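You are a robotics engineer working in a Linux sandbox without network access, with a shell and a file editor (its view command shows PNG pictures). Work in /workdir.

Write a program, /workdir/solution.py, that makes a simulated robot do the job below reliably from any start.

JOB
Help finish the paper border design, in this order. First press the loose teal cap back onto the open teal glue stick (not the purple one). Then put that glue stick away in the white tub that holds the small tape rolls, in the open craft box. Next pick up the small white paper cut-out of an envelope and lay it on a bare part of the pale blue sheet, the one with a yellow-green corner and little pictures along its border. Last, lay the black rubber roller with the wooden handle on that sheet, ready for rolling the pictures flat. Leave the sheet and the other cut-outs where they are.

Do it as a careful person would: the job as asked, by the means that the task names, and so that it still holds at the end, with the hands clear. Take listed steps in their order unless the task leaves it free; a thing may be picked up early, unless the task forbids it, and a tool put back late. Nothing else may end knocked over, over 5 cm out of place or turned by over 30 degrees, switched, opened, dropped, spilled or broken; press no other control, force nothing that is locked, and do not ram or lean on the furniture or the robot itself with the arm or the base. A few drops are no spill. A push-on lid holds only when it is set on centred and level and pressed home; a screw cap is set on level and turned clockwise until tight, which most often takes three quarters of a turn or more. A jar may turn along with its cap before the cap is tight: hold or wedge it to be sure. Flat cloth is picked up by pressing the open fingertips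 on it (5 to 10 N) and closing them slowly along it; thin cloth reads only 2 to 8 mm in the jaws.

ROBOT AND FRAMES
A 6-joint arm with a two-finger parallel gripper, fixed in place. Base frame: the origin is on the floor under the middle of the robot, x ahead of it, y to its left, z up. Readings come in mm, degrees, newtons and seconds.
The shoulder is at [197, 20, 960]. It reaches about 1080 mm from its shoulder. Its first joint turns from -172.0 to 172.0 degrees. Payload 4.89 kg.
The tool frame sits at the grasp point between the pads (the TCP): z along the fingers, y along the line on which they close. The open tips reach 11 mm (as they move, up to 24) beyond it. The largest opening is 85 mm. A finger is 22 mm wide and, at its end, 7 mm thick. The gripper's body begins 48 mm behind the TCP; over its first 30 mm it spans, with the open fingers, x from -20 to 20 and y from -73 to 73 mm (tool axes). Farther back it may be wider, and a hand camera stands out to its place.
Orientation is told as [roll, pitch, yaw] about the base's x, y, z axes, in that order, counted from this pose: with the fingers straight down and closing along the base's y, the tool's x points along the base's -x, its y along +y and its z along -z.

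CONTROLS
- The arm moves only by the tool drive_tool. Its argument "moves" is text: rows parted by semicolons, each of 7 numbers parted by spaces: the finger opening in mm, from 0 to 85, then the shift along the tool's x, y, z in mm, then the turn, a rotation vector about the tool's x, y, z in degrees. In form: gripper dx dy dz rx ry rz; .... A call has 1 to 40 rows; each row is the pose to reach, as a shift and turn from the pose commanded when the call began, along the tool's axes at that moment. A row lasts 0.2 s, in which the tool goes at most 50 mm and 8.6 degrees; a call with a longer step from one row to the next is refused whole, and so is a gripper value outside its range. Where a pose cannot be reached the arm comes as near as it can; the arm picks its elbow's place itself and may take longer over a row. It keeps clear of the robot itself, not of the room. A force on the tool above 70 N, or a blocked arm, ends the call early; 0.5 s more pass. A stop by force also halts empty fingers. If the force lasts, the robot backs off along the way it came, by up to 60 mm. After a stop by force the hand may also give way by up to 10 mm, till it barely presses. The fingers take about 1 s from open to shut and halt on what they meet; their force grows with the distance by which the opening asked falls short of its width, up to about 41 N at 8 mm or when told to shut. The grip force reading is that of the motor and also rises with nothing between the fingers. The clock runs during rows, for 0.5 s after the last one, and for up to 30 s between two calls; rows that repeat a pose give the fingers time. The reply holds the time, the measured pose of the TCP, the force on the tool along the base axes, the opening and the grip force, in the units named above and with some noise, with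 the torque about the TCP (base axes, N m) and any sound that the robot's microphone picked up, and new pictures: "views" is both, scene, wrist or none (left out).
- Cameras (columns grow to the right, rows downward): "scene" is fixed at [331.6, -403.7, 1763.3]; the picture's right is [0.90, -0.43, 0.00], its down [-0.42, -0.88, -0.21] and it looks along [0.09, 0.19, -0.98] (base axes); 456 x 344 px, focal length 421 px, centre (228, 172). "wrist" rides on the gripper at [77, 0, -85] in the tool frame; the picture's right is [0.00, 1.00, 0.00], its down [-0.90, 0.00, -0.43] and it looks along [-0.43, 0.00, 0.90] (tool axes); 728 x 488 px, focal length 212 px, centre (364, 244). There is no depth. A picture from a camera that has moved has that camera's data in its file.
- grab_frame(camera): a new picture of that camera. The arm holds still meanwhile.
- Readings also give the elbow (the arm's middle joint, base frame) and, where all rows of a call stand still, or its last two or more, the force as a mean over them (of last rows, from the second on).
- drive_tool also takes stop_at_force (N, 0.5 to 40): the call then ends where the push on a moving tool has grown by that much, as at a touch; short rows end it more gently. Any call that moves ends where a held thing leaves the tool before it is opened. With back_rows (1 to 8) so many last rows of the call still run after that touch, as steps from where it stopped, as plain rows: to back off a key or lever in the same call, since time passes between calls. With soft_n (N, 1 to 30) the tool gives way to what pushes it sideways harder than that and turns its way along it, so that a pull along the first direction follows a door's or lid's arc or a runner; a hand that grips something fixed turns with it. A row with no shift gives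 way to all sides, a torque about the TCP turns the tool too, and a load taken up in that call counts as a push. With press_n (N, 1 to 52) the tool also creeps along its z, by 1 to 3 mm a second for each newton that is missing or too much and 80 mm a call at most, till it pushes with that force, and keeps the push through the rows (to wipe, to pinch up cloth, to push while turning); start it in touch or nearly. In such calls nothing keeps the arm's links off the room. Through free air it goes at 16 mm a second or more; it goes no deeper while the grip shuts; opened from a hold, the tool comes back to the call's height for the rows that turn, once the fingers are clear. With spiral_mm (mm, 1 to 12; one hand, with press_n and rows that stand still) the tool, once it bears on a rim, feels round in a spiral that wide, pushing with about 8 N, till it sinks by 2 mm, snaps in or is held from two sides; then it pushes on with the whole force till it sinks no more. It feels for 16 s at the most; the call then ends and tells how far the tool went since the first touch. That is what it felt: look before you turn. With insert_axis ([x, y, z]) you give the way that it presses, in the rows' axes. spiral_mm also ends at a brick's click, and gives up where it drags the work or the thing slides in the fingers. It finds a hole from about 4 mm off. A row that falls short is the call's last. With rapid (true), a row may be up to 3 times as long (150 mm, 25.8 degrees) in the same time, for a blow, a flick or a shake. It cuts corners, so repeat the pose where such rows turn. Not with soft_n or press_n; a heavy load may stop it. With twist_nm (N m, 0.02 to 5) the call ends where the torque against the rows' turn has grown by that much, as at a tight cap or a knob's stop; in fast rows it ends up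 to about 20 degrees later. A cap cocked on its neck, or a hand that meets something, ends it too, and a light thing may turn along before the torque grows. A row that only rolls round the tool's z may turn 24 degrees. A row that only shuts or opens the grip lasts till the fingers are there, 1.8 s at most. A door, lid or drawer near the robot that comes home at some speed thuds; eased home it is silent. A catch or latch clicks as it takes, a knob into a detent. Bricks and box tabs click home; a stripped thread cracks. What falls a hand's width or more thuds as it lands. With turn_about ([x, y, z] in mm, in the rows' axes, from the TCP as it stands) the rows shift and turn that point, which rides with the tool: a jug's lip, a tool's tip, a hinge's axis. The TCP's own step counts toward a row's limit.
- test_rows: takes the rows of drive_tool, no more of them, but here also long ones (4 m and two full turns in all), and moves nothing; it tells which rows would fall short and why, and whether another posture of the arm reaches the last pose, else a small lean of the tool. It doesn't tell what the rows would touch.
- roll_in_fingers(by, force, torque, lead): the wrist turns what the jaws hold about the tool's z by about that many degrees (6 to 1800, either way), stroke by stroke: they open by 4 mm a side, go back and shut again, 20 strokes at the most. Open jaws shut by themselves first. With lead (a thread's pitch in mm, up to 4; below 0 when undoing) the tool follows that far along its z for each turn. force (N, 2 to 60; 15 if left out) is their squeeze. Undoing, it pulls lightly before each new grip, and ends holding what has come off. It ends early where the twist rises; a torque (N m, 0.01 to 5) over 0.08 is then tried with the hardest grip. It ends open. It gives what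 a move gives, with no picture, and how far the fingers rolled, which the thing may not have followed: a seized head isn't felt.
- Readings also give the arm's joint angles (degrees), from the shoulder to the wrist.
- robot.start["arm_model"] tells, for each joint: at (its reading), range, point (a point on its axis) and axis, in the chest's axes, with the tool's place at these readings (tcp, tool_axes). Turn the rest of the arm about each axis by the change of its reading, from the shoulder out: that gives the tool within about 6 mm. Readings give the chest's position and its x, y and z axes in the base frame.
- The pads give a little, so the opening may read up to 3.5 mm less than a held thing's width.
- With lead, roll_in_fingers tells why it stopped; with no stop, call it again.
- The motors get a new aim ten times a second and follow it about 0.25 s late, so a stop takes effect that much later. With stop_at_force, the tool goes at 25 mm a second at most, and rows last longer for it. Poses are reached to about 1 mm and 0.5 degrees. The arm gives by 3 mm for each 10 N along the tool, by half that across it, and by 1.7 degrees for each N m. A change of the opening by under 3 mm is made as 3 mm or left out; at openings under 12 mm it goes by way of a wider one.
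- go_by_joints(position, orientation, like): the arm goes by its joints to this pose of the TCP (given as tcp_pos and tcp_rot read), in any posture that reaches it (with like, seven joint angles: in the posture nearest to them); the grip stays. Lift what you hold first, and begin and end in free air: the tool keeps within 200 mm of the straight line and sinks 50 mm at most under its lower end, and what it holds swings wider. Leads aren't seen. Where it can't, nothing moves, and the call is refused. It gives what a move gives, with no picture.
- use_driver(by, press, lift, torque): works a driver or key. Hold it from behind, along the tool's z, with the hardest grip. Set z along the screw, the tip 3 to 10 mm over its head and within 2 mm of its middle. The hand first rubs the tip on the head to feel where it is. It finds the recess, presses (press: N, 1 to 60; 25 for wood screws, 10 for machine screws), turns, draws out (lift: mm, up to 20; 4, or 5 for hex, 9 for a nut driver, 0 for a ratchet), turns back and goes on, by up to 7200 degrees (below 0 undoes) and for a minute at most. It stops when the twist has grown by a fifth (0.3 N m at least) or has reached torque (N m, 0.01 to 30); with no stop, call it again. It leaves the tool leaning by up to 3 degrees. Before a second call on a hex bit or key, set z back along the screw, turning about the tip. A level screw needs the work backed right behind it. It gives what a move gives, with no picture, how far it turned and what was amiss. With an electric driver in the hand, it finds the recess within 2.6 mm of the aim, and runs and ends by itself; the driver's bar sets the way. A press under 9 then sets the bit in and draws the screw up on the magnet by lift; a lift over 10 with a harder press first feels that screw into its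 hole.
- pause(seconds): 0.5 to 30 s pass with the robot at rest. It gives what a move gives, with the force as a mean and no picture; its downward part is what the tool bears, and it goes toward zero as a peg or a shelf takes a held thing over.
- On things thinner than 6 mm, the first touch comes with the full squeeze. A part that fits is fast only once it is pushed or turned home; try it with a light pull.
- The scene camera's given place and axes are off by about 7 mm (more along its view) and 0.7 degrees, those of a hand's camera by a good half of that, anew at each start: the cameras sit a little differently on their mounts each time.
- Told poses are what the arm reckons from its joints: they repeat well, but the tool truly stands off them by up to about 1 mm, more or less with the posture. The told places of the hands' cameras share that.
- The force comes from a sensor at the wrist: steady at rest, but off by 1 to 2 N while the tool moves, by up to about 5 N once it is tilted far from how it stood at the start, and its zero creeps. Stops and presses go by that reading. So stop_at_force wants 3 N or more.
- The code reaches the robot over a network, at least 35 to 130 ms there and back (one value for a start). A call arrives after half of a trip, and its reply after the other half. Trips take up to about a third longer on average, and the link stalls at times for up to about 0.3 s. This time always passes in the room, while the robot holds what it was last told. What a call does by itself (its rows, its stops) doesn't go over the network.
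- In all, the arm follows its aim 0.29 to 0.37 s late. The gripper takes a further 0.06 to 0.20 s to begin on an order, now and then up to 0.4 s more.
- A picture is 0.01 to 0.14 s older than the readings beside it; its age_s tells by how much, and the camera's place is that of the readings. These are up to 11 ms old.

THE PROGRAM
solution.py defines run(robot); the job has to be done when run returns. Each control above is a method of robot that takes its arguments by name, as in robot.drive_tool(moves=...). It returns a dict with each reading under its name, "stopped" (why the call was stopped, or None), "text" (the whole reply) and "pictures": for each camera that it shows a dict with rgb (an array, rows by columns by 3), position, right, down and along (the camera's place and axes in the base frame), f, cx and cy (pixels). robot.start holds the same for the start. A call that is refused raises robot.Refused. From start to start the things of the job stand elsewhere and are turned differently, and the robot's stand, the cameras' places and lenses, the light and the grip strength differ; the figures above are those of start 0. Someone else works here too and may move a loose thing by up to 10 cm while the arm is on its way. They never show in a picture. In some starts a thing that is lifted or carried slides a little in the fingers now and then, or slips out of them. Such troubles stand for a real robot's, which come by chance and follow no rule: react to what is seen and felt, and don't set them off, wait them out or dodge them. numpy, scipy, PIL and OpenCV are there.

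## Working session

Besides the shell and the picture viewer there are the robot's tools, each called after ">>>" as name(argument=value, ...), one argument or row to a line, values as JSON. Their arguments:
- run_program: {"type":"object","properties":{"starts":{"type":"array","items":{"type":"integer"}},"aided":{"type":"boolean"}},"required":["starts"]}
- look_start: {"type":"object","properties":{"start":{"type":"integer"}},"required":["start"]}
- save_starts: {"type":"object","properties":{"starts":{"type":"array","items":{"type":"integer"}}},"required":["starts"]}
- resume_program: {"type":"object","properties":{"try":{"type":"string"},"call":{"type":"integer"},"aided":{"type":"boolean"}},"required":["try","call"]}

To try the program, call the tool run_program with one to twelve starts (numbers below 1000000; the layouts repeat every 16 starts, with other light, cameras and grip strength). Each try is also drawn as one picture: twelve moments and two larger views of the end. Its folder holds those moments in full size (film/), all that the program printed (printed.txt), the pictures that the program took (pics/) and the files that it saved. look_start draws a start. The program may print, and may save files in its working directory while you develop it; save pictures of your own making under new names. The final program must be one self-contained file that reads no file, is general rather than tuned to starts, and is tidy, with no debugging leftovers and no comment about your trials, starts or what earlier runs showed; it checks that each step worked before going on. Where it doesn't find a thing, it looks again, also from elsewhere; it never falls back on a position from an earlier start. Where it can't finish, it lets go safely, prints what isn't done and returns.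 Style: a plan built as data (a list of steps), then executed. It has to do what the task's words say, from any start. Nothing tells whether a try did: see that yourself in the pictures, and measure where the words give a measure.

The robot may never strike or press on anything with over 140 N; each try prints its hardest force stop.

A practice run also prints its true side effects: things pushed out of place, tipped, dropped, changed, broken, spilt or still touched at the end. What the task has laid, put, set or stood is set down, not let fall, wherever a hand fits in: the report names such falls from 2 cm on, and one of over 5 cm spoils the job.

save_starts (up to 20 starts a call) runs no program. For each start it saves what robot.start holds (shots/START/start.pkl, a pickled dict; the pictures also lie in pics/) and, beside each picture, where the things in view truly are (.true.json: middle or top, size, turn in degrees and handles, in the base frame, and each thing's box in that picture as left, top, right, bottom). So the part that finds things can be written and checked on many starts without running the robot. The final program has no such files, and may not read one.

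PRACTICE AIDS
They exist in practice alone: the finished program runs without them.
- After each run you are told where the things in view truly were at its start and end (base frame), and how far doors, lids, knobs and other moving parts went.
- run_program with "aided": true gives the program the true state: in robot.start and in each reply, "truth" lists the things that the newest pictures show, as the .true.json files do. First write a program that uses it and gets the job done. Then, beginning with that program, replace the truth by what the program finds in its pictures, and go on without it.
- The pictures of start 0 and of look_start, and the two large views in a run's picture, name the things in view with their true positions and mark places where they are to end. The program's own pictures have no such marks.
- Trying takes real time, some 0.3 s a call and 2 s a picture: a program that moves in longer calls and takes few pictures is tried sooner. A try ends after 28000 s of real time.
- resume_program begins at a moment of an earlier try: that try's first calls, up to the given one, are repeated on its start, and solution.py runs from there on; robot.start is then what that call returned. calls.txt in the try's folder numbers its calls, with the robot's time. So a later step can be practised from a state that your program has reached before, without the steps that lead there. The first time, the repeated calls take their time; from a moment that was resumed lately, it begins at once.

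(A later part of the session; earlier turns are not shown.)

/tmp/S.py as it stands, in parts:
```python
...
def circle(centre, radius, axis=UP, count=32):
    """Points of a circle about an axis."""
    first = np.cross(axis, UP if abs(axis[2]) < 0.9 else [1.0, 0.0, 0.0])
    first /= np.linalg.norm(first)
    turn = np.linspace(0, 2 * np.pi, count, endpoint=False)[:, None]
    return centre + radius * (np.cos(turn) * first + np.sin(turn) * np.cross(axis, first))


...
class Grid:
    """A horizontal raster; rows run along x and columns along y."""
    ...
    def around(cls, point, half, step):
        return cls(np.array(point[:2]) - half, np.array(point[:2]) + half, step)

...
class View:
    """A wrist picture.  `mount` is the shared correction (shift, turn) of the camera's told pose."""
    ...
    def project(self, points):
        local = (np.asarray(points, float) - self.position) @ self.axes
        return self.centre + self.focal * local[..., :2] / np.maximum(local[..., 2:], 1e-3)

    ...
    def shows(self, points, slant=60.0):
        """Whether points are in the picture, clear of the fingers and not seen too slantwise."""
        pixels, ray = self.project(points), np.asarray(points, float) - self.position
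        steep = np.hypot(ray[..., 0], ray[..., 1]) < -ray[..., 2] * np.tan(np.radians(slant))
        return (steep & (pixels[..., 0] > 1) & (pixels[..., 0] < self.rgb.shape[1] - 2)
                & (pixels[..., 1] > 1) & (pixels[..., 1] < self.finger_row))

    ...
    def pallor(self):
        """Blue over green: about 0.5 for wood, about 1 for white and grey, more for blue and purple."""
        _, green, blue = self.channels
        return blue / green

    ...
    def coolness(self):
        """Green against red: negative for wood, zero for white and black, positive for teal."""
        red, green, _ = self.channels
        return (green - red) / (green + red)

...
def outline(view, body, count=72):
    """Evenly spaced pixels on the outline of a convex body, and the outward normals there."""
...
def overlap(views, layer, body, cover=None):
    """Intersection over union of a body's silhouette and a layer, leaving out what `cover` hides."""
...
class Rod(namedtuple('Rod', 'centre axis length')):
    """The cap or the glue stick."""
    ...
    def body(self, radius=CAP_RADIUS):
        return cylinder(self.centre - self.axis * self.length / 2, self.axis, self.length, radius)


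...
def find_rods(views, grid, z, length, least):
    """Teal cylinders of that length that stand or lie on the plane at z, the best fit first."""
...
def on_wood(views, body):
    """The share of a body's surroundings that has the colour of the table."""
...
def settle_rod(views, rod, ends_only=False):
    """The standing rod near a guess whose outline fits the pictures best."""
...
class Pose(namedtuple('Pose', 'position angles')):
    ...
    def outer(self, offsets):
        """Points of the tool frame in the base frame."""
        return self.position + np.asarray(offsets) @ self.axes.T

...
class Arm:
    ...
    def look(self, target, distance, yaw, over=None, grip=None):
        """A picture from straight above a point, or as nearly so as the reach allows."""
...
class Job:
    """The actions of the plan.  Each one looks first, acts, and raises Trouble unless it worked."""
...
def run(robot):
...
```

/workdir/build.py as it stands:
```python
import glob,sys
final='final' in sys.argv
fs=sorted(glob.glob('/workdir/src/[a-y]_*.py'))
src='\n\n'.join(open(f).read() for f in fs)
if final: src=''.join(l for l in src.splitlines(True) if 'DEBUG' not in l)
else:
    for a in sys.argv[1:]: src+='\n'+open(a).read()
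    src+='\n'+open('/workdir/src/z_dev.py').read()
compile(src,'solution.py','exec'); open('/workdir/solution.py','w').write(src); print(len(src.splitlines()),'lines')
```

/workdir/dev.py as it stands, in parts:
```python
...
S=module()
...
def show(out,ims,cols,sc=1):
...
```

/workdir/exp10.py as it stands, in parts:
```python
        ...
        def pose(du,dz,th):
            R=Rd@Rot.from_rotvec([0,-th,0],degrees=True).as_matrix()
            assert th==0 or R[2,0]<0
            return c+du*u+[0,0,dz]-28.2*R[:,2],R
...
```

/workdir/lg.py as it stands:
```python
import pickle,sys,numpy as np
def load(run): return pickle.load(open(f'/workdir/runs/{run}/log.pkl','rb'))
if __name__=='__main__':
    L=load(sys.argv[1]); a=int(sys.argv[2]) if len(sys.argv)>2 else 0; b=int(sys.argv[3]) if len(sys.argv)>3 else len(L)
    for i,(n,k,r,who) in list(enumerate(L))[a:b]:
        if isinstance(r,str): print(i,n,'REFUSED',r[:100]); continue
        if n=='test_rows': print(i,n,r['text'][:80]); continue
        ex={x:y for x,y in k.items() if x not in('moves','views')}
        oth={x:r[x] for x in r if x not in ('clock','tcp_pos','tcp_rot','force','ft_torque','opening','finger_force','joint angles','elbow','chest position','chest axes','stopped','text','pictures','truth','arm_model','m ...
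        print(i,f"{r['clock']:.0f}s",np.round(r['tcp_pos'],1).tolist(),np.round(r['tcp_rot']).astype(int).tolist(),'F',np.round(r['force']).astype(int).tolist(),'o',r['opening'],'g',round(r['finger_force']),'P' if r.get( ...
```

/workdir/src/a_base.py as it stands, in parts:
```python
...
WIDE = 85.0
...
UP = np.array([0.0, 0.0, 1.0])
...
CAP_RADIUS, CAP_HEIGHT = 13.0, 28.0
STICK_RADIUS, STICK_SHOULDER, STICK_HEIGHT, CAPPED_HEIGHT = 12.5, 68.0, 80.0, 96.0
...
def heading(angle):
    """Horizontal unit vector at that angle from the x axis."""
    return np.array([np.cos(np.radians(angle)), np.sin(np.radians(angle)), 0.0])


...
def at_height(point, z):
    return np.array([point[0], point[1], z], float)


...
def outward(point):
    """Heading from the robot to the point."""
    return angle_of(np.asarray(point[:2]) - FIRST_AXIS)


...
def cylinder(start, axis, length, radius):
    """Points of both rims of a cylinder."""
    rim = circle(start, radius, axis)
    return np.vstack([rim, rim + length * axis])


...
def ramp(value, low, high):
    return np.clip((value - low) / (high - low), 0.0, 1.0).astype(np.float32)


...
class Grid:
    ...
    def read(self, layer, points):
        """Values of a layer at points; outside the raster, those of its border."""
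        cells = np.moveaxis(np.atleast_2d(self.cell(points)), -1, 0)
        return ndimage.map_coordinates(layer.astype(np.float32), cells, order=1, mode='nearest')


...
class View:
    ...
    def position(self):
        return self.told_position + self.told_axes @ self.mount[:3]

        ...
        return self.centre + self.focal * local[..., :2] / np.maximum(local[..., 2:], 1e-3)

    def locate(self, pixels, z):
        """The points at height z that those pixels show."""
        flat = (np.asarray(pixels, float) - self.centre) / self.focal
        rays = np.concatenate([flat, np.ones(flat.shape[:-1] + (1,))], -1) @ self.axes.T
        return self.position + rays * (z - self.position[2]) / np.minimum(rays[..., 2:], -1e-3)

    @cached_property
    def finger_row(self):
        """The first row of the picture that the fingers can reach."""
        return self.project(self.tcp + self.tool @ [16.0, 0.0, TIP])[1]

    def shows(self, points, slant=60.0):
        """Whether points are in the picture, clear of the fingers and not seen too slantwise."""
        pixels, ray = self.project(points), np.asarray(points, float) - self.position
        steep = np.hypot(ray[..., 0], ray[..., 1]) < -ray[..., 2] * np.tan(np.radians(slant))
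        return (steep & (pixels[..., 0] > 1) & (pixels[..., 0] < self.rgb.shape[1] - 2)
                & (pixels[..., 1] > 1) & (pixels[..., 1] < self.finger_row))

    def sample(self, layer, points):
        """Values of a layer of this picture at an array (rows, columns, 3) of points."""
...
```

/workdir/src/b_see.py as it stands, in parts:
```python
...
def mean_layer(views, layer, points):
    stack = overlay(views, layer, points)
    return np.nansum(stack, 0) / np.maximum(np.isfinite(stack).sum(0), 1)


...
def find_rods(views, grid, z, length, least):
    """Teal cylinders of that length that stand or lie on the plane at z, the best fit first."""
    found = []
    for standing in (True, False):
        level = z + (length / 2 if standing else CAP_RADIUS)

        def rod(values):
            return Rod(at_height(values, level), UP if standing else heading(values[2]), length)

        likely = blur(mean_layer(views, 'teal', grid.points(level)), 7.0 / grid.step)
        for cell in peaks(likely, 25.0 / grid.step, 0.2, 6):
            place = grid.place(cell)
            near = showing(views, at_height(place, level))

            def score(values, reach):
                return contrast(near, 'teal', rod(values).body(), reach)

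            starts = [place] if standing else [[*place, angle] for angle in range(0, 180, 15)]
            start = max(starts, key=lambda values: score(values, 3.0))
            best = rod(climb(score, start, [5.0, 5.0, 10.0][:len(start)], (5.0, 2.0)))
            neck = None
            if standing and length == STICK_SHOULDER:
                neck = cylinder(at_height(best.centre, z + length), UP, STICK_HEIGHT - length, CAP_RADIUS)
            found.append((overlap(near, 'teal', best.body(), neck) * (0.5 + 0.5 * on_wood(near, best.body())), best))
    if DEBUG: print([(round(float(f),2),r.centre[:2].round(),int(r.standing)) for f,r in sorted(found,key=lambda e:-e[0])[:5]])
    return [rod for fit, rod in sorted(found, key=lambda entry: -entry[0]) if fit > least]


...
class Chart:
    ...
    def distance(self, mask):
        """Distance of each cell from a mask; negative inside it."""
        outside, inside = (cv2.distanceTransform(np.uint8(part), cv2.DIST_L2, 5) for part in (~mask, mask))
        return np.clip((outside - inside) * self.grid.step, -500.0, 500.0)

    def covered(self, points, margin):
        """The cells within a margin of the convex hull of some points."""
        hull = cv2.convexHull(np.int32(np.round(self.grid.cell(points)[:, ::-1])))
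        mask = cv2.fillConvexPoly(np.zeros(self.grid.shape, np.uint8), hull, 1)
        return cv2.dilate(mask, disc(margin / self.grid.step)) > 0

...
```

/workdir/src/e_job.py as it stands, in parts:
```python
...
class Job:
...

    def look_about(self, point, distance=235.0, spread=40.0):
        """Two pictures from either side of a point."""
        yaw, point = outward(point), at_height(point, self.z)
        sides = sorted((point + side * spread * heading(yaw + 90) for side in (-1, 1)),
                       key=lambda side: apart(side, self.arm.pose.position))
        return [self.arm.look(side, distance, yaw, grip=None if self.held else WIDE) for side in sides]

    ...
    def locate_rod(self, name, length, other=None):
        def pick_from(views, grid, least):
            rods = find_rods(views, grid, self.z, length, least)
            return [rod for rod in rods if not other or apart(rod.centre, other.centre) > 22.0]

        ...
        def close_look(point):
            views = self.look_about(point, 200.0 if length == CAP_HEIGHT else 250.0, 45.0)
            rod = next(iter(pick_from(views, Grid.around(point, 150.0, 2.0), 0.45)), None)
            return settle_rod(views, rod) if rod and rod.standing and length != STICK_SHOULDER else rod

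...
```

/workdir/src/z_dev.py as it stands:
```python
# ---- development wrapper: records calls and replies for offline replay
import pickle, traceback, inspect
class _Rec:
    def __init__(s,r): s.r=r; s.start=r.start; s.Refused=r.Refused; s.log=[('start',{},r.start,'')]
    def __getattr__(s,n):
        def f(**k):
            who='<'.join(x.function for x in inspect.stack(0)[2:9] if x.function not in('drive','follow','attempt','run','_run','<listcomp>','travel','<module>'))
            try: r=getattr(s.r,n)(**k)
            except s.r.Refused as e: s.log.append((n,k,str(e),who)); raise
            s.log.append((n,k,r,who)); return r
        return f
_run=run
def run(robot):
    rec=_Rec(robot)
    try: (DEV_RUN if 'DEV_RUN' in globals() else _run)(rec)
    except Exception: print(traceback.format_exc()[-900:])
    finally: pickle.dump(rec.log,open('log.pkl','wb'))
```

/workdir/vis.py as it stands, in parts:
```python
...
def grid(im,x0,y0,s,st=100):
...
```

View /workdir/v/a.png

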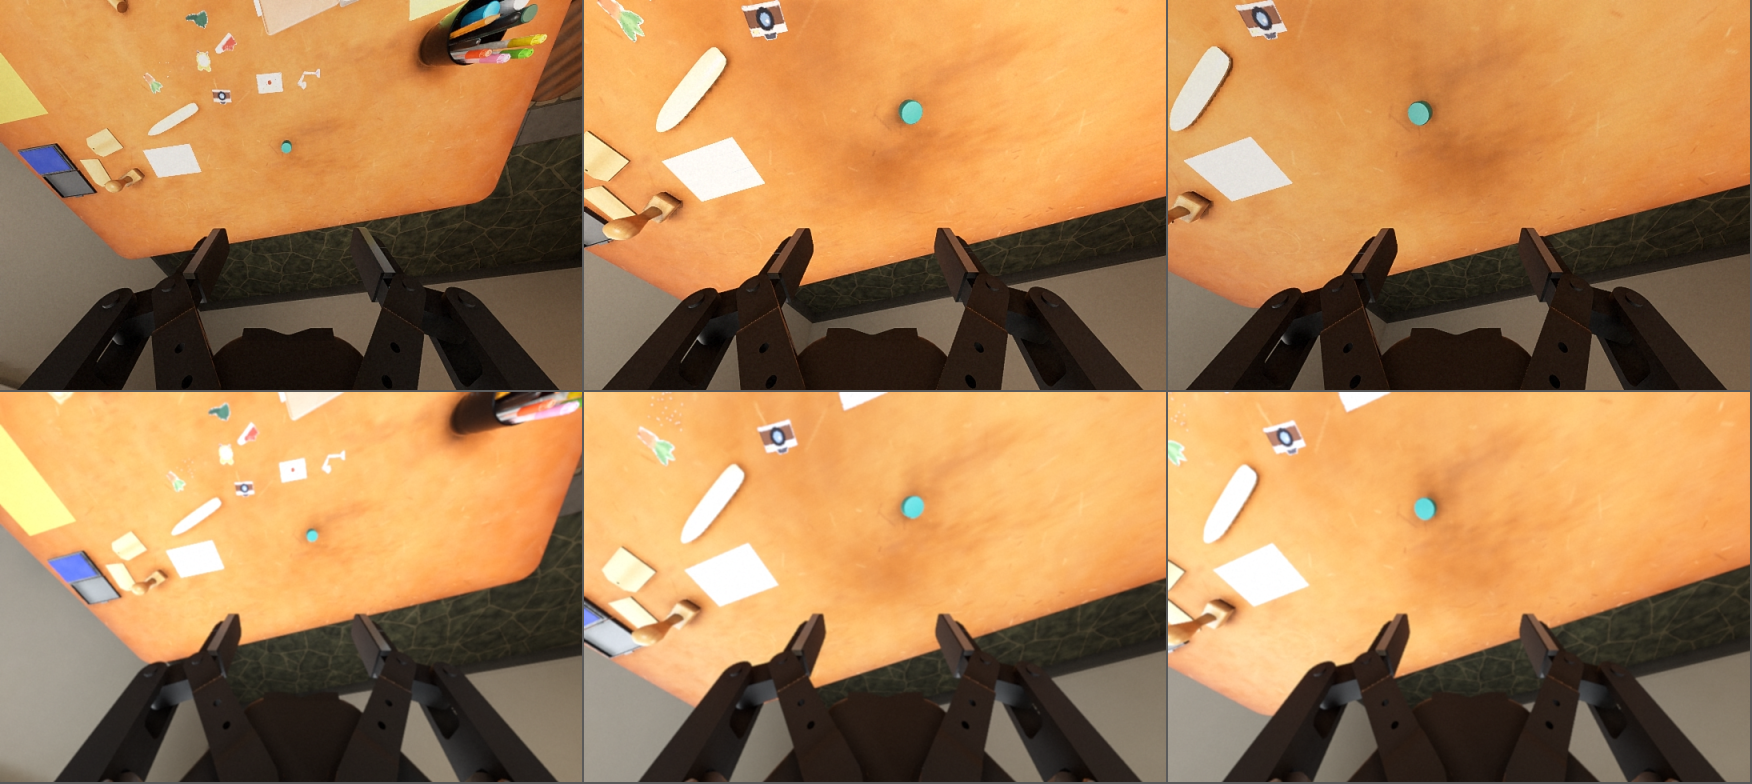

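```bash
cd /workdir && cat > rp.py <<'E'
"""replay a recorded run through the current code; raises End at call `upto`"""
from dev import *
import lg
class End(BaseException): pass
class Fake:
    class Refused(Exception): pass
    def __init__(s,run,upto=None): s.L=lg.load(run); s.start=s.L[0][2]; s.i=0; s.upto=upto or len(s.L)-1
    def __getattr__(s,n):
        def f(**k):
            if s.i>=s.upto: raise End()
            s.i+=1; m,kk,r,_=s.L[s.i]
            if m!=n: print('DIVERGED',s.i,m,n); raise End()
            if isinstance(r,str): raise s.Refused(r)
            return r
        return f
def replay(run,upto=None):
    f=Fake(run,upto); jobs=[]; J=S.Job.__init__
    def init(self,r): J(self,r); jobs.append(self)
    S.Job.__init__=init
    try: S.run(f)
    except End: pass
    finally: S.Job.__init__=J
    return jobs[0],f.L
def view(job,L,i): return S.View(L[i][2],job.arm.mount)
E
cat > t1.py <<'E'
from rp import *
t=time.time()
job,L=replay('013_start0',17); print(time.time()-t, job.z, job.arm.mount)
S.DEBUG=True
V=[view(job,L,i) for i in (16,17)]
S.find_rods(V,S.Grid.around([850,-300],150,2.),job.z,28.,.45)
rod=S.Rod(np.array([850,-300,job.z+14]),S.UP,28.); rod=S.settle_rod(V,rod); print(rod)
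ims=[]
for v in V:
    c=v.project(rod.centre).astype(int); sl=np.s_[c[1]-30:c[1]+30,c[0]-30:c[0]+30]
    im=cv2.resize(v.rgb[sl],None,fx=6,fy=6,interpolation=cv2.INTER_CUBIC)
    for p in S.outline(v,rod.body())[0]: cv2.circle(im,tuple(((p-c+30.5)*6).astype(int)),1,(255,0,0),-1)
    ims+=[im]+[cv2.resize(x[sl],None,fx=6,fy=6) for x in (v.teal,v.pallor/1.5,v.coolness+.5)]
    print(v.rgb[c[1],c[0]],v.pallor[c[1],c[0]],v.coolness[c[1],c[0]])
print(S.overlap(V,'teal',rod.body()),S.on_wood(V,rod.body()))
show('v/a.png',ims,4)
E
python3 t1.py
```

```text
Done: look over the table.
16.950488567352295 749.5 [ 1.22508358 -1.11919849  2.14058673 -0.10248141 -0.13360463  0.23043783]
[(0.75, array([ 852., -300.]), 1), (0.61, array([ 852., -296.]), 0)]
Rod(centre=array([ 852.27334394, -300.02154374,  763.5       ]), axis=array([0., 0., 1.]), length=28.0)
[121 213 202] 0.9492095 0.2674402
[115 191 177] 0.9328491 0.23858462
0.7462248 1.0
```

View /workdir/v/a.png

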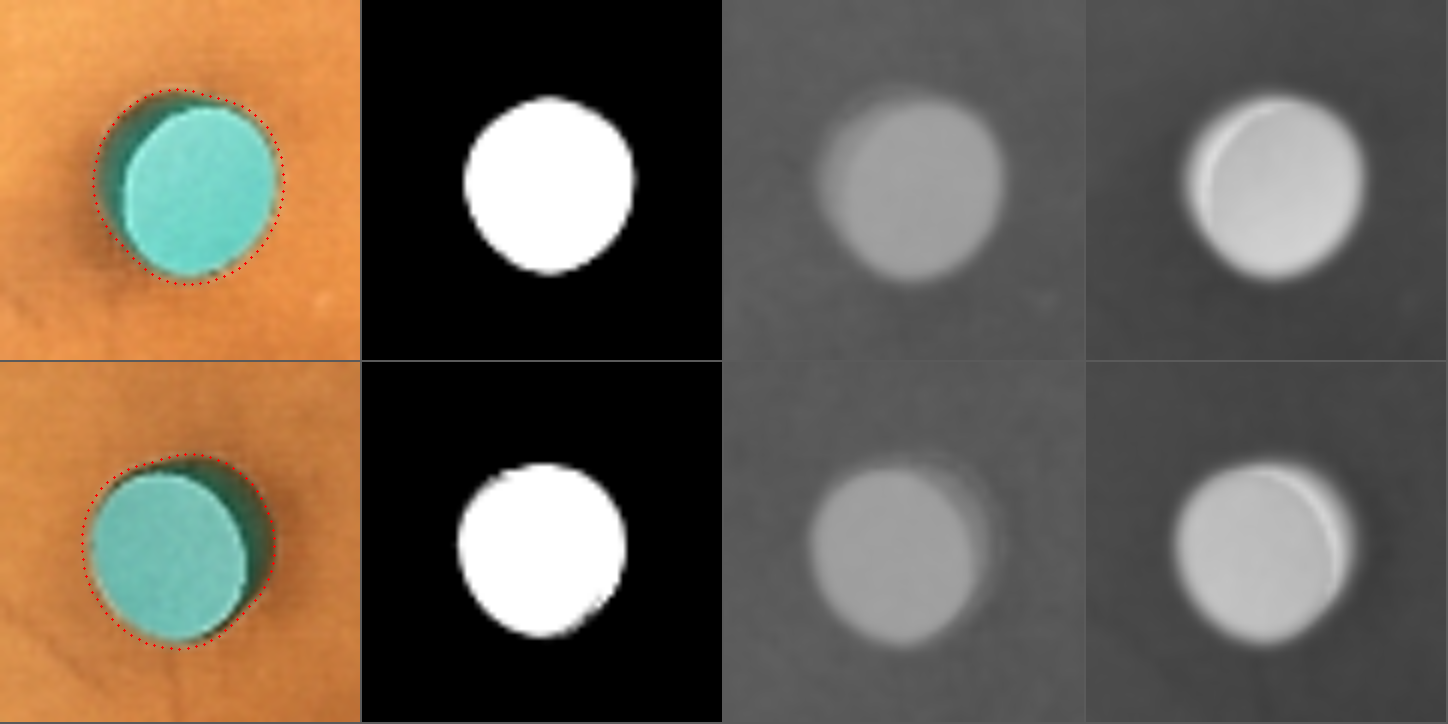

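```bash
cd /workdir && cat > t1.py <<'E'
from rp import *
S.DEBUG=True
ims=[]
for run,p in (('013_start0',[485,-355]),('013_start1',[435,-405])):
  job,L=replay(run,18)
  print(job.places)
  V=[view(job,L,i) for i in (14,15)]
  R=S.find_rods(V,S.Grid.around(p,150,2.),job.z,68.,.05)
  rod=[r for r in R if r.standing][0]
  for v in V:
    c=v.project(rod.centre).astype(int); sl=np.s_[c[1]-45:c[1]+45,c[0]-45:c[0]+45]
    im=cv2.resize(v.rgb[sl],None,fx=4,fy=4,interpolation=cv2.INTER_CUBIC)
    for q in S.outline(v,rod.body())[0]: cv2.circle(im,tuple(((q-c+45.5)*4).astype(int)),1,(255,0,0),-1)
    ims+=[im]+[cv2.resize(x[sl],None,fx=4,fy=4) for x in (v.teal,)]
show('v/a.png',ims,4)
E
python3 t1.py
```

```text
    rol [728.  41. 261.] -0.02 0.13 -0.011
    rol [ 753. -873.   86.] 0.01 0.27 0.014
    rol [ 429. -593.   28.] 0.28 0.37 0.416
    rol [ 783. -874.   86.] 0.02 0.17 0.012
    rol [740.  76. 186.] -0.04 0.13 -0.015
    rol [779. 254. 268.] -0.0 0.11 -0.002
    rol [ 429. -593.   28.] 0.28 0.37 0.415
    rol [1098.  251.  266.] -0.01 0.15 -0.006
Done: look over the table.
[(0.52, array([ 484., -353.]), 1), (0.48, array([ 853., -300.]), 1), (0.48, array([ 853., -300.]), 1), (0.37, array([ 468., -341.]), 0), (0.32, array([ 854., -300.]), 0)]
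[(0.23, array([ 595., -403.]), 1), (0.14, array([ 579., -398.]), 0)]
[(0.72, array([ 853., -300.]), 1), (0.32, array([ 875., -308.]), 0)]
[(0.67, array([ 853., -300.]), 1), (0.64, array([ 855., -301.]), 0), (0.51, array([ 485., -353.]), 1), (0.5, array([ 485., -353.]), 1), (0.46, array([ 484., -351.]), 0)]
{'roller': Roller(drum=array([ 428.50969015, -592.92978658,  765.5       ]), angle=np.float64(27.921088849788024)), 'glue stick': Rod(centre=array([ 852.89693145, -300.3940334 ,  783.5       ]), axis=array([0., 0., 1.]), length=68.0)}
[(0.23, array([ 595., -403.]), 1), (0.14, array([ 579., -398.]), 0)]
    rol [665. -19. 166.] -0.05 0.17 -0.03
    rol [ 400. -501.  292.] 0.13 0.28 0.146
    rol [1.096e+03 6.400e+01 1.000e+00] -0.01 0.23 -0.009
    rol [434. 203. 277.] -0.09 0.11 -0.024
    rol [340. -78. 364.] -0.01 0.09 -0.003
    rol [1095.   87.  181.] -0.01 0.23 -0.005
    rol [1096.   27.   -0.] -0.01 0.23 -0.007
    rol [1095.  126.    2.] -0.01 0.23 -0.009
Done: look over the table.
[(0.52, array([ 433., -401.]), 1), (0.42, array([ 802., -348.]), 1), (0.42, array([ 802., -348.]), 1), (0.29, array([ 822., -334.]), 0), (0.28, array([ 802., -349.]), 0)]
[(0.14, array([ 547., -452.]), 1), (0.09, array([ 529., -443.]), 0)]
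[(0.63, array([ 801., -348.]), 1), (0.27, array([ 802., -348.]), 0)]
[(0.61, array([ 801., -348.]), 1), (0.58, array([ 803., -352.]), 0), (0.57, array([ 801., -344.]), 0), (0.49, array([ 433., -401.]), 1), (0.48, array([ 433., -401.]), 1)]
{'roller': Roller(drum=array([ 399.64452008, -500.75924693,  764.7       ]), angle=np.float64(291.7058785072505)), 'glue stick': Rod(centre=array([ 800.58934578, -348.04387885,  782.7       ]), axis=array([0., 0., 1.]), length=68.0)}
[(0.14, array([ 548., -451.]), 1), (0.09, array([ 531., -440.]), 0)]
```

View /workdir/v/a.png

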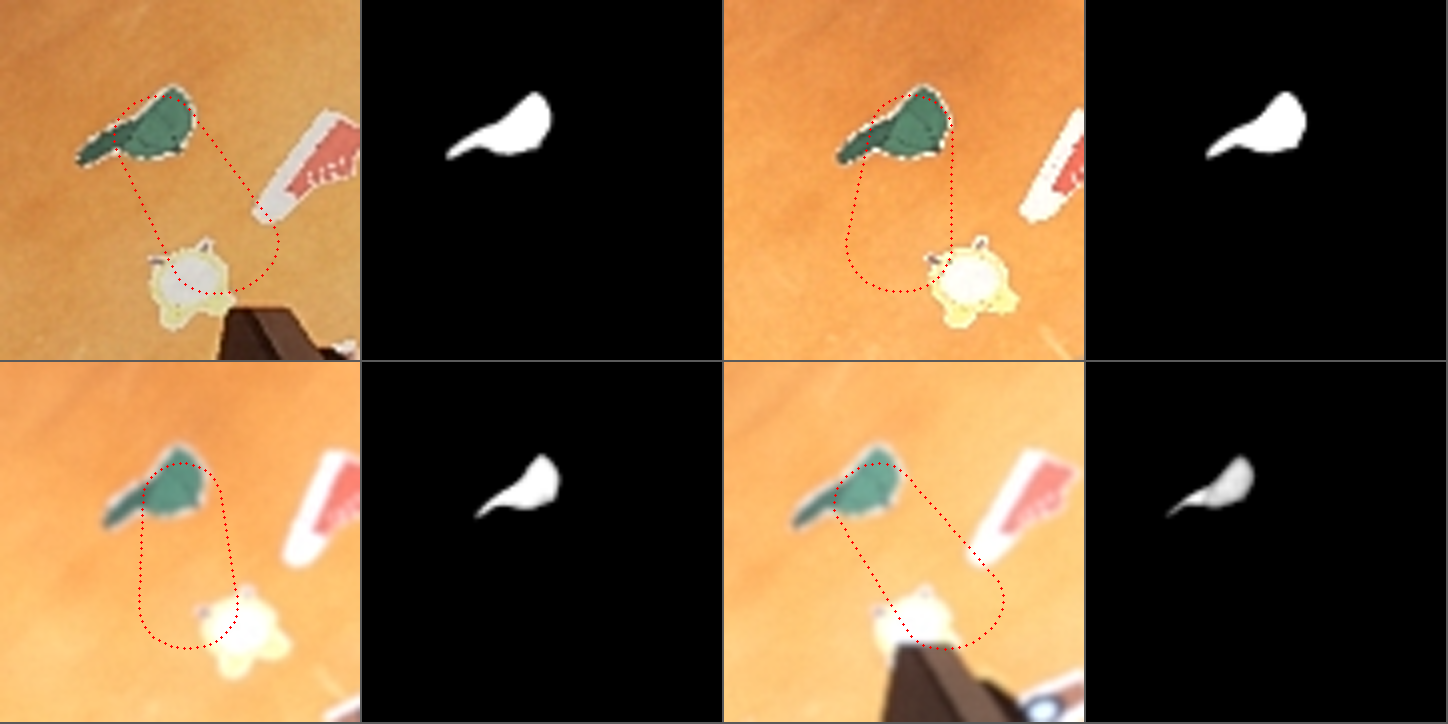

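```bash
cd /workdir && cat > t1.py <<'E'
from dev import *
import lg
ims=[]
for run,p in (('013_start0',[485,-355,790]),('013_start1',[435,-405,790])):
  L=lg.load(run)
  for i in (14,15,1,4,18,20):
    v=S.View(L[i][2],np.zeros(6))
    c=v.project(p).astype(int); c=np.maximum(c,45); sl=np.s_[c[1]-45:c[1]+45,c[0]-45:c[0]+45]
    ims+=[cv2.resize(v.rgb[sl],None,fx=3,fy=3,interpolation=cv2.INTER_CUBIC)]
show('v/a.png',ims,6)
E
python3 t1.py
```

```text
(no output)
```

View /workdir/v/a.png

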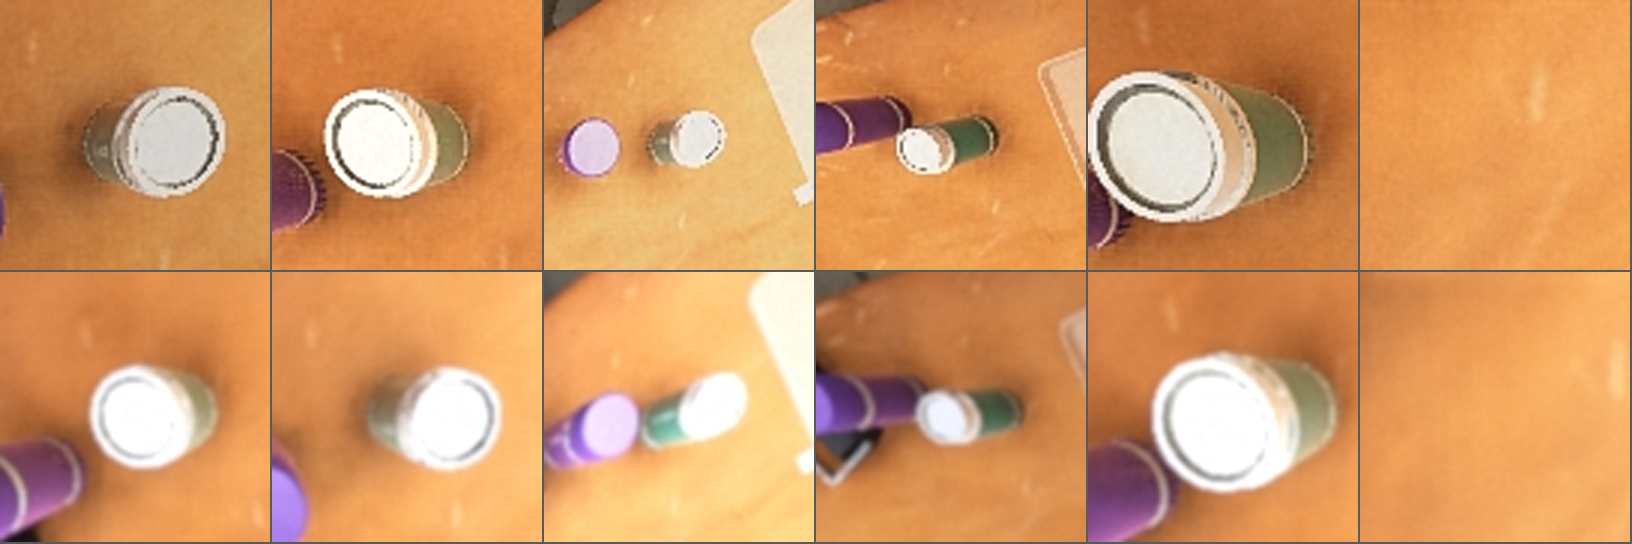

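```bash
cd /workdir && python3 - <<'E'
import re
p='src/b_see.py'; s=open(p).read()
s=s.replace("""            neck = None
            if standing and length == STICK_SHOULDER:
                neck = cylinder(at_height(best.centre, z + length), UP, STICK_HEIGHT - length, CAP_RADIUS)
            found.append((overlap(near, 'teal', best.body(), neck) * (0.5 + 0.5 * on_wood(near, best.body())), best))
""","""            neck, fit = None, 0.5 + 0.5 * on_wood(near, best.body())
            if standing and length == STICK_SHOULDER:
                neck = cylinder(at_height(best.centre, z + length), UP, STICK_HEIGHT - length, CAP_RADIUS)
                paste = circle(at_height(best.centre, z + STICK_HEIGHT), 5.0)
                fit *= mean_layer(near or views, 'white', paste[None]).mean()
            found.append((fit * overlap(near, 'teal', best.body(), neck), best))
""")
open(p,'w').write(s)
p='src/a_base.py'; s=open(p).read()
s=s.replace("""    @cached_property
    def navy(self):""","""    @cached_property
    def white(self):
        return ramp(self.pallor, 0.65, 0.8) * ramp(self.coolness, 0.1, 0.05) * (1.0 - self.dark)

    @cached_property
    def navy(self):""")
open(p,'w').write(s)
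p='src/e_job.py'; s=open(p).read()
s=s.replace("""        \"\"\"Two pictures from either side of a point.\"\"\"
        yaw, point = outward(point), at_height(point, self.z)
""","""        \"\"\"Two pictures from either side of a point, from where nothing tall hides it.\"\"\"
        chart, point = self.chart, at_height(point, self.z)
        tall = chart.distance(chart.tall & ~chart.covered(point[None], 26.0))

        def clear_sight(turn):
            line = point + np.outer([-70.0, -45.0, 45.0, 70.0], heading(outward(point) + turn + 90))
            return min(chart.grid.read(tall, line).min(), 15.0) - 0.05 * abs(turn)

        yaw = outward(point) + max(range(-75, 76, 15), key=clear_sight)
""")
s=s.replace("""views = self.look_about(point, 200.0 if length == CAP_HEIGHT else 250.0, 45.0)""","""views = self.look_about(point, *((200.0, 80.0) if length == CAP_HEIGHT else (260.0, 140.0)))""")
s=s.replace("def look_about(self, point, distance=235.0, spread=40.0):","def look_about(self, point, distance, spread):")
s=s.replace("""        return [self.arm.look(side, distance, yaw, grip=None if self.held else WIDE) for side in sides]""",
"""        grip = None if self.held else WIDE
        return [self.arm.look(sides[0], distance, yaw, grip=grip),
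                self.arm.look(sides[1], distance, yaw, self.arm.pose.position[2], grip)]""")
s=s.replace("least):\n            rods = find_rods","least):\n            rods = find_rods")
s=s.replace("Grid.around(point, 150.0, 2.0), 0.45)","Grid.around(point, 150.0, 2.0), 0.35)")
open(p,'w').write(s)
# stop after first trouble in dev runs
open('dev_once.py','w').write('''
PLAN=[s._replace(tries=min(s.tries,2)) for s in PLAN]
DEBUG=False
''')
E
python3 build.py dev_once.py
```

```text
1710 lines
```

>>> run_program(
  starts=[0,1],
  aided=true,
)

```text
start 0: the program ran to its end; ended at 80 s after 22 calls; force stops 0; side effects: none; picture: runs/014_start0/film.png
truly, at the start (base frame, mm): glue stick middle [485.0, -355.0, 796.0], turned -90.0 degrees; tape tub middle [483.0, -97.0, 777.0], turned -86.0 degrees; envelope cut-out middle [715.0, -304.0, 750.0], its own corners [[702.0, -277.0, 750.0], [695.0, -328.0, 751.0], [728.0, -333.0, 751.0], [735.0, -281.0, 750.0]], 100% lying open; border sheet middle [563.0, 106.0, 750.0], its own corners [[446.0, 238.0, 750.0], [464.0, -41.0, 750.0], [680.0, -26.0, 750.0], [662.0, 252.0, 750.0]], 100% lying open; rubber roller middle [485.0, -561.0, 762.0], turned -152.0 degrees; glue stick cap middle [462.0, -405.0, 832.0], turned -90.0 degrees; glue stick middle [462.0, -405.0, 796.0], turned -90.0 degrees; roller drum middle [426.0, -592.0, 766.0], turned to 2.9 degrees (shut 0.0, open 360.0); glue stick paste middle [485.0, -355.0, 797.0], slid to -0.0 (shut 0.0, open 48.0); glue stick wheel middle [485.0, -355.0, 756.0], turned to -0.0 degrees (shut 0.0, open 2880.0)
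truly, at the end (base frame, mm): glue stick middle [485.0, -355.0, 796.0], turned -90.0 degrees; tape tub middle [483.0, -97.0, 777.0], turned -86.0 degrees; envelope cut-out middle [715.0, -304.0, 750.0], its own corners [[702.0, -277.0, 750.0], [695.0, -328.0, 751.0], [728.0, -333.0, 751.0], [735.0, -281.0, 750.0]], 100% lying open; border sheet middle [563.0, 106.0, 750.0], its own corners [[446.0, 238.0, 750.0], [464.0, -41.0, 750.0], [680.0, -26.0, 750.0], [662.0, 252.0, 750.0]], 100% lying open; rubber roller middle [485.0, -561.0, 762.0], turned -152.0 degrees; glue stick cap middle [850.0, -300.0, 764.0], turned -90.0 degrees; camera cut-out middle [716.0, -415.0, 750.0], its own corners [[708.0, -393.0, 750.0], [699.0, -430.0, 751.0], [721.0, -436.0, 751.0], [730.0, -399.0, 750.0]], 100% lying open; paper burnisher middle [735.0, -550.0, 753.0], turned -78.0 degrees; clock cut-out middle [649.0, -427.0, 750.0], its own corners [[638.0, -410.0, 750.0], [631.0, -431.0, 751.0], [659.0, -442.0, 751.0], [665.0, -417.0, 750.0]], 100% lying open; lined note slip middle [825.0, -605.0, 750.0], its own corners [[793.0, -538.0, 750.0], [782.0, -665.0, 750.0], [857.0, -672.0, 750.0], [868.0, -545.0, 750.0]], 100% lying open; shoe cut-out middle [635.0, -371.0, 750.0], its own corners [[620.0, -358.0, 750.0], [637.0, -395.0, 751.0], [647.0, -361.0, 750.0], [639.0, -349.0, 750.0]], 100% lying open; plant cut-out middle [661.0, -550.0, 750.0], its own corners [[640.0, -551.0, 750.0], [644.0, -562.0, 750.0], [677.0, -558.0, 751.0], [669.0, -533.0, 750.0]], 100% lying open; lamp cut-out middle [724.0, -224.0, 750.0], its own corners [[714.0, -197.0, 750.0], [711.0, -229.0, 750.0], [742.0, -236.0, 750.0], [729.0, -200.0, 750.0]], 100% lying open; cap cut-out middle [591.0, -406.0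, 750.0], its own corners [[582.0, -389.0, 750.0], [584.0, -429.0, 751.0], [604.0, -402.0, 750.0], [598.0, -391.0, 750.0]], 100% lying open; rubber stamp middle [840.0, -735.0, 789.0], turned -75.0 degrees; glue stick cap middle [462.0, -405.0, 832.0], turned -90.0 degrees
truly, parts that move: roller drum turns from 0 (shut) to 360 (open) degrees: 2.9 at the start, 2.9 to 2.9 on the way, 2.9 at the end; glue stick paste slides from 0 (shut) to 48 (open) mm: -0 at the start, -0 to -0 on the way, -0 at the end; glue stick wheel turns from 0 (shut) to 2880 (open) degrees: -0 at the start, -0 to -0 on the way, -0 at the end; box lid turns from 0 (shut) to 188 (open) degrees: 188 at the start, 188 to 188 on the way, 188 at the end; box latch turns from 0 (shut) to 128 (open) degrees: 128 at the start, 128 to 128 on the way, 128 at the end; glue stick wheel turns from 0 (shut) to 2880 (open) degrees: -0 at the start, -0 to -0 on the way, -0 at the end; glue stick wheel turns from 0 (shut) to 2880 (open) degrees: -0 at the start, -0 to -0 on the way, -0 at the end
Done: look over the table.
Trouble: the glue stick has fallen over.
Trouble: the glue stick has fallen over.
Not done: press the cap onto the teal glue stick; put the glue stick in the tape tub; lay the envelope on the sheet; lay the roller on the sheet.

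start 1: the program ran to its end; ended at 264 s after 76 calls; force stops 0; side effects: none; picture: runs/014_start1/film.png
truly, at the start (base frame, mm): glue stick middle [435.0, -405.0, 796.0], turned -90.0 degrees; tape tub middle [433.0, -147.0, 777.0], turned -86.0 degrees; envelope cut-out middle [665.0, -354.0, 750.0], its own corners [[652.0, -327.0, 750.0], [645.0, -378.0, 751.0], [678.0, -383.0, 751.0], [685.0, -331.0, 750.0]], 100% lying open; border sheet middle [513.0, 56.0, 750.0], its own corners [[396.0, 188.0, 750.0], [414.0, -91.0, 750.0], [630.0, -76.0, 750.0], [612.0, 202.0, 750.0]], 100% lying open; rubber roller middle [423.0, -564.0, 762.0], turned 111.0 degrees; glue stick cap middle [412.0, -455.0, 832.0], turned -90.0 degrees; glue stick paste middle [435.0, -405.0, 797.0], slid to -0.0 (shut 0.0, open 48.0); glue stick middle [412.0, -455.0, 796.0], turned -90.0 degrees; box lid middle [498.0, -278.0, 769.0], turned to 188.0 degrees (shut 0.0, open 188.0); roller drum middle [399.0, -502.0, 766.0], turned to 2.9 degrees (shut 0.0, open 360.0); paper tape roll middle [425.0, -157.0, 765.0], turned -90.0 degrees; eraser middle [512.0, -165.0, 763.0], turned -82.0 degrees; cap cut-out middle [541.0, -456.0, 750.0], its own corners [[532.0, -439.0, 750.0], [534.0, -479.0, 751.0], [554.0, -452.0, 750.0], [548.0, -441.0, 750.0]], 100% lying open; button tub middle [501.0, -143.0, 777.0], turned -86.0 degrees; compartment box middle [488.0, -143.0, 770.0], turned -86.0 degrees; paper tape roll middle [441.0, -109.0, 765.0], turned -90.0 degrees
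truly, at the end (base frame, mm): glue stick middle [435.0, -405.0, 796.0], turned -90.0 degrees; tape tub middle [433.0, -147.0, 777.0], turned -86.0 degrees; envelope cut-out middle [665.0, -354.0, 750.0], its own corners [[652.0, -327.0, 750.0], [645.0, -378.0, 751.0], [678.0, -383.0, 751.0], [685.0, -331.0, 750.0]], 100% lying open; border sheet middle [513.0, 56.0, 750.0], its own corners [[396.0, 188.0, 750.0], [414.0, -91.0, 750.0], [630.0, -76.0, 750.0], [612.0, 202.0, 750.0]], 100% lying open; rubber roller middle [423.0, -564.0, 762.0], turned 111.0 degrees; paint marker cap middle [664.0, -15.0, 864.0], turned -56.0 degrees; whiteboard marker cap middle [680.0, -9.0, 871.0], turned -152.0 degrees; permanent marker cap middle [680.0, -26.0, 877.0], turned -90.0 degrees; felt pen cap middle [708.0, 1.0, 886.0], turned 139.0 degrees; felt pen cap middle [719.0, -16.0, 894.0], turned 89.0 degrees; highlighter cap middle [664.0, -35.0, 848.0], turned 59.0 degrees; felt pen cap middle [719.0, -35.0, 888.0], turned 39.0 degrees; ballpoint pen cap middle [694.0, -63.0, 876.0], turned -53.0 degrees; gel pen cap middle [708.0, -53.0, 882.0], turned -8.0 degrees; pencil middle [676.0, -61.0, 840.0], turned -100.0 degrees; paint marker middle [664.0, -15.0, 815.0], turned -56.0 degrees
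truly, parts that move: glue stick paste slides from 0 (shut) to 48 (open) mm: -0 at the start, -0 to -0 on the way, -0 at the end; box lid turns from 0 (shut) to 188 (open) degrees: 188 at the start, 188 to 188 on the way, 188 at the end; roller drum turns from 0 (shut) to 360 (open) degrees: 2.9 at the start, 2.9 to 2.9 on the way, 2.9 at the end; glue stick wheel turns from 0 (shut) to 2880 (open) degrees: -0 at the start, -0 to -0 on the way, -0 at the end; glue stick wheel turns from 0 (shut) to 2880 (open) degrees: -0 at the start, -0 to -0 on the way, -0 at the end; glue stick wheel turns from 0 (shut) to 2880 (open) degrees: -0 at the start, -0 to -0 on the way, -0 at the end; binder clip jaw turns from 0 (shut) to 35 (open) degrees: -0 at the start, -0 to -0 on the way, -0 at the end; binder clip jaw turns from 0 (shut) to 35 (open) degrees: -0 at the start, -0 to -0 on the way, -0 at the end
Done: look over the table.
Trouble: the glue stick is nowhere to be seen.
Trouble: the glue stick is nowhere to be seen.
Not done: press the cap onto the teal glue stick; put the glue stick in the tape tub; lay the envelope on the sheet; lay the roller on the sheet.
```

```bash
cd /workdir && cat > t1.py <<'E'
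from rp import *
S.DEBUG=False
ims=[]
for run,p in (('014_start0',[485,-355]),('014_start1',[435,-405])):
  S.DEBUG=False
  job,L=replay(run,13)
  V=[view(job,L,i) for i in (14,15)]
  print([v.position.round() for v in V])
  S.DEBUG=True
  R=S.find_rods(V,S.Grid.around(p,150,2.),job.z,68.,.0)
  rod=S.Rod(np.array([*p,job.z+34]),S.UP,68.)
  for v in V:
    print(v.shows(rod.centre))
    c=v.project(rod.centre).astype(int); sl=np.s_[c[1]-60:c[1]+60,c[0]-60:c[0]+60]
    im=cv2.resize(v.rgb[sl],None,fx=3,fy=3,interpolation=cv2.INTER_CUBIC)
    for q in S.outline(v,R[0].body())[0]: cv2.circle(im,tuple(((q-c+60.5)*3).astype(int)),1,(255,0,0),-1)
    ims+=[im]+[cv2.resize(x[sl],None,fx=3,fy=3) for x in (v.teal,)]
show('v/a.png',ims,4)
E
python3 t1.py
```

```text
Done: look over the table.Traceback (most recent call last):
  File "/workdir/t1.py", line 7, in <module>
    V=[view(job,L,i) for i in (14,15)]
       ~~~~^^^^^^^^^
  File "/workdir/rp.py", line 24, in view
    def view(job,L,i): return S.View(L[i][2],job.arm.mount)
                              ~~~~~~^^^^^^^^^^^^^^^^^^^^^^^
  File "/tmp/S.py", line 161, in __init__
    picture = reply['pictures']['wrist']
              ~~~~~~~~~~~~~~~~~^^^^^^^^^
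KeyError: 'wrist'
```

View /workdir/v/a.png

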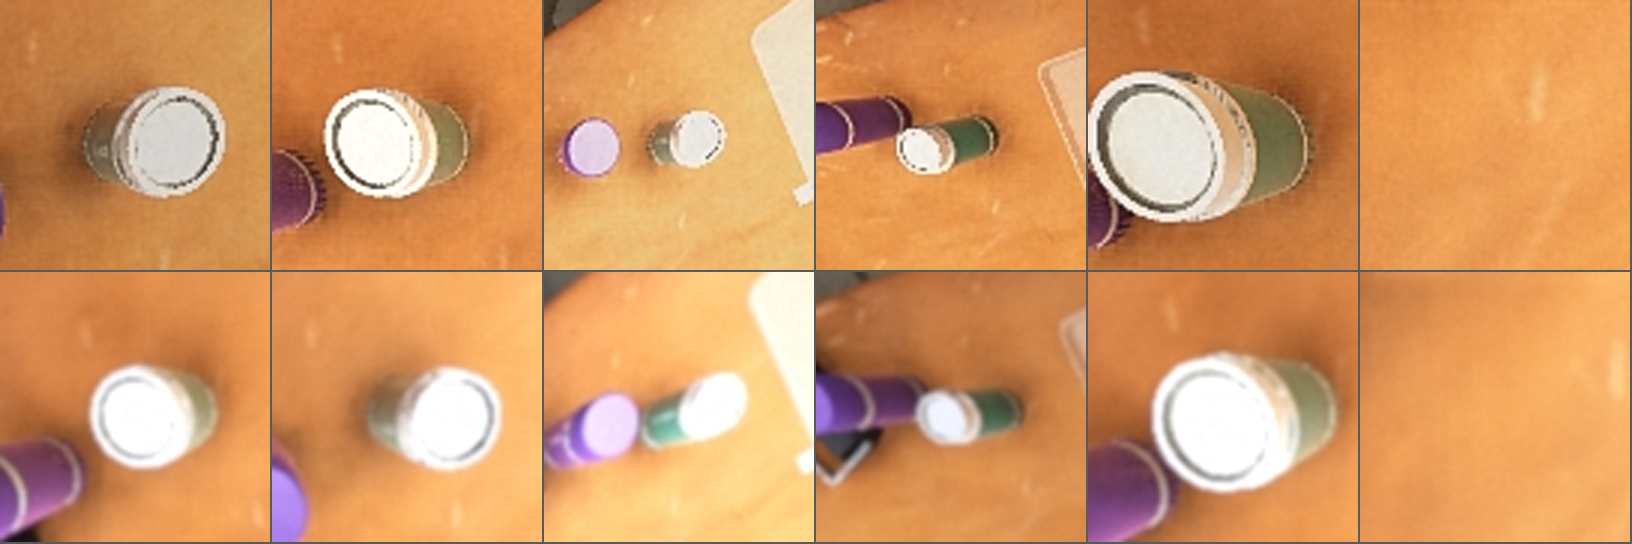

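```bash
cd /workdir && cat >> rp.py <<'E'
def pics(L,who): return [i for i,(n,k,r,w) in enumerate(L) if who in w and isinstance(r,dict) and r.get('pictures',{}).get('wrist')]
def crop(v,p,h=60,sc=3,layer=None,bodies=()):
    c=v.project(p).astype(int); im=v.rgb if layer is None else np.clip(np.dstack([layer]*3)*255,0,255).astype(np.uint8)
    im=np.pad(im,((400,400),(400,400),(0,0))); c=np.clip(c,-300,[1000,800])
    im=cv2.resize(im[c[1]-h+400:c[1]+h+400,c[0]-h+400:c[0]+h+400],None,fx=sc,fy=sc,interpolation=cv2.INTER_CUBIC)
    for b in bodies:
        for q in S.outline(v,b)[0]: cv2.circle(im,tuple(((q-c+h+.5)*sc).astype(int)),1,(255,0,0),-1)
    return im
E
cat > t1.py <<'E'
from rp import *
ims=[]
for run,p in (('014_start0',[485,-355]),('014_start1',[435,-405])):
  S.DEBUG=False
  I=pics(lg.load(run),'look_about')[:2]
  job,L=replay(run,I[0])
  V=[view(job,L,i) for i in I]
  print([v.position.round() for v in V])
  S.DEBUG=True
  R=S.find_rods(V,S.Grid.around(p,150,2.),job.z,68.,.0)
  for v in V: ims+=[crop(v,[*p,784],bodies=[r.body() for r in R[:1]]),crop(v,[*p,784],layer=v.teal)]
show('v/a.png',ims,4)
E
python3 t1.py
```

```text
Done: look over the table.
[array([ 602., -274., 1006.]), array([ 373., -435., 1005.])]
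[(0.29, array([ 485., -352.]), 1), (0.17, array([ 487., -361.]), 0), (0.09, array([ 600., -391.]), 0), (0.0, array([ 599., -402.]), 1)]
Done: look over the table.
[array([ 552., -333., 1018.]), array([ 304., -465., 1017.])]
[(0.19, array([ 442., -395.]), 1), (0.17, array([ 430., -403.]), 0), (0.08, array([ 538., -452.]), 0), (0.04, array([ 549., -450.]), 1)]
```

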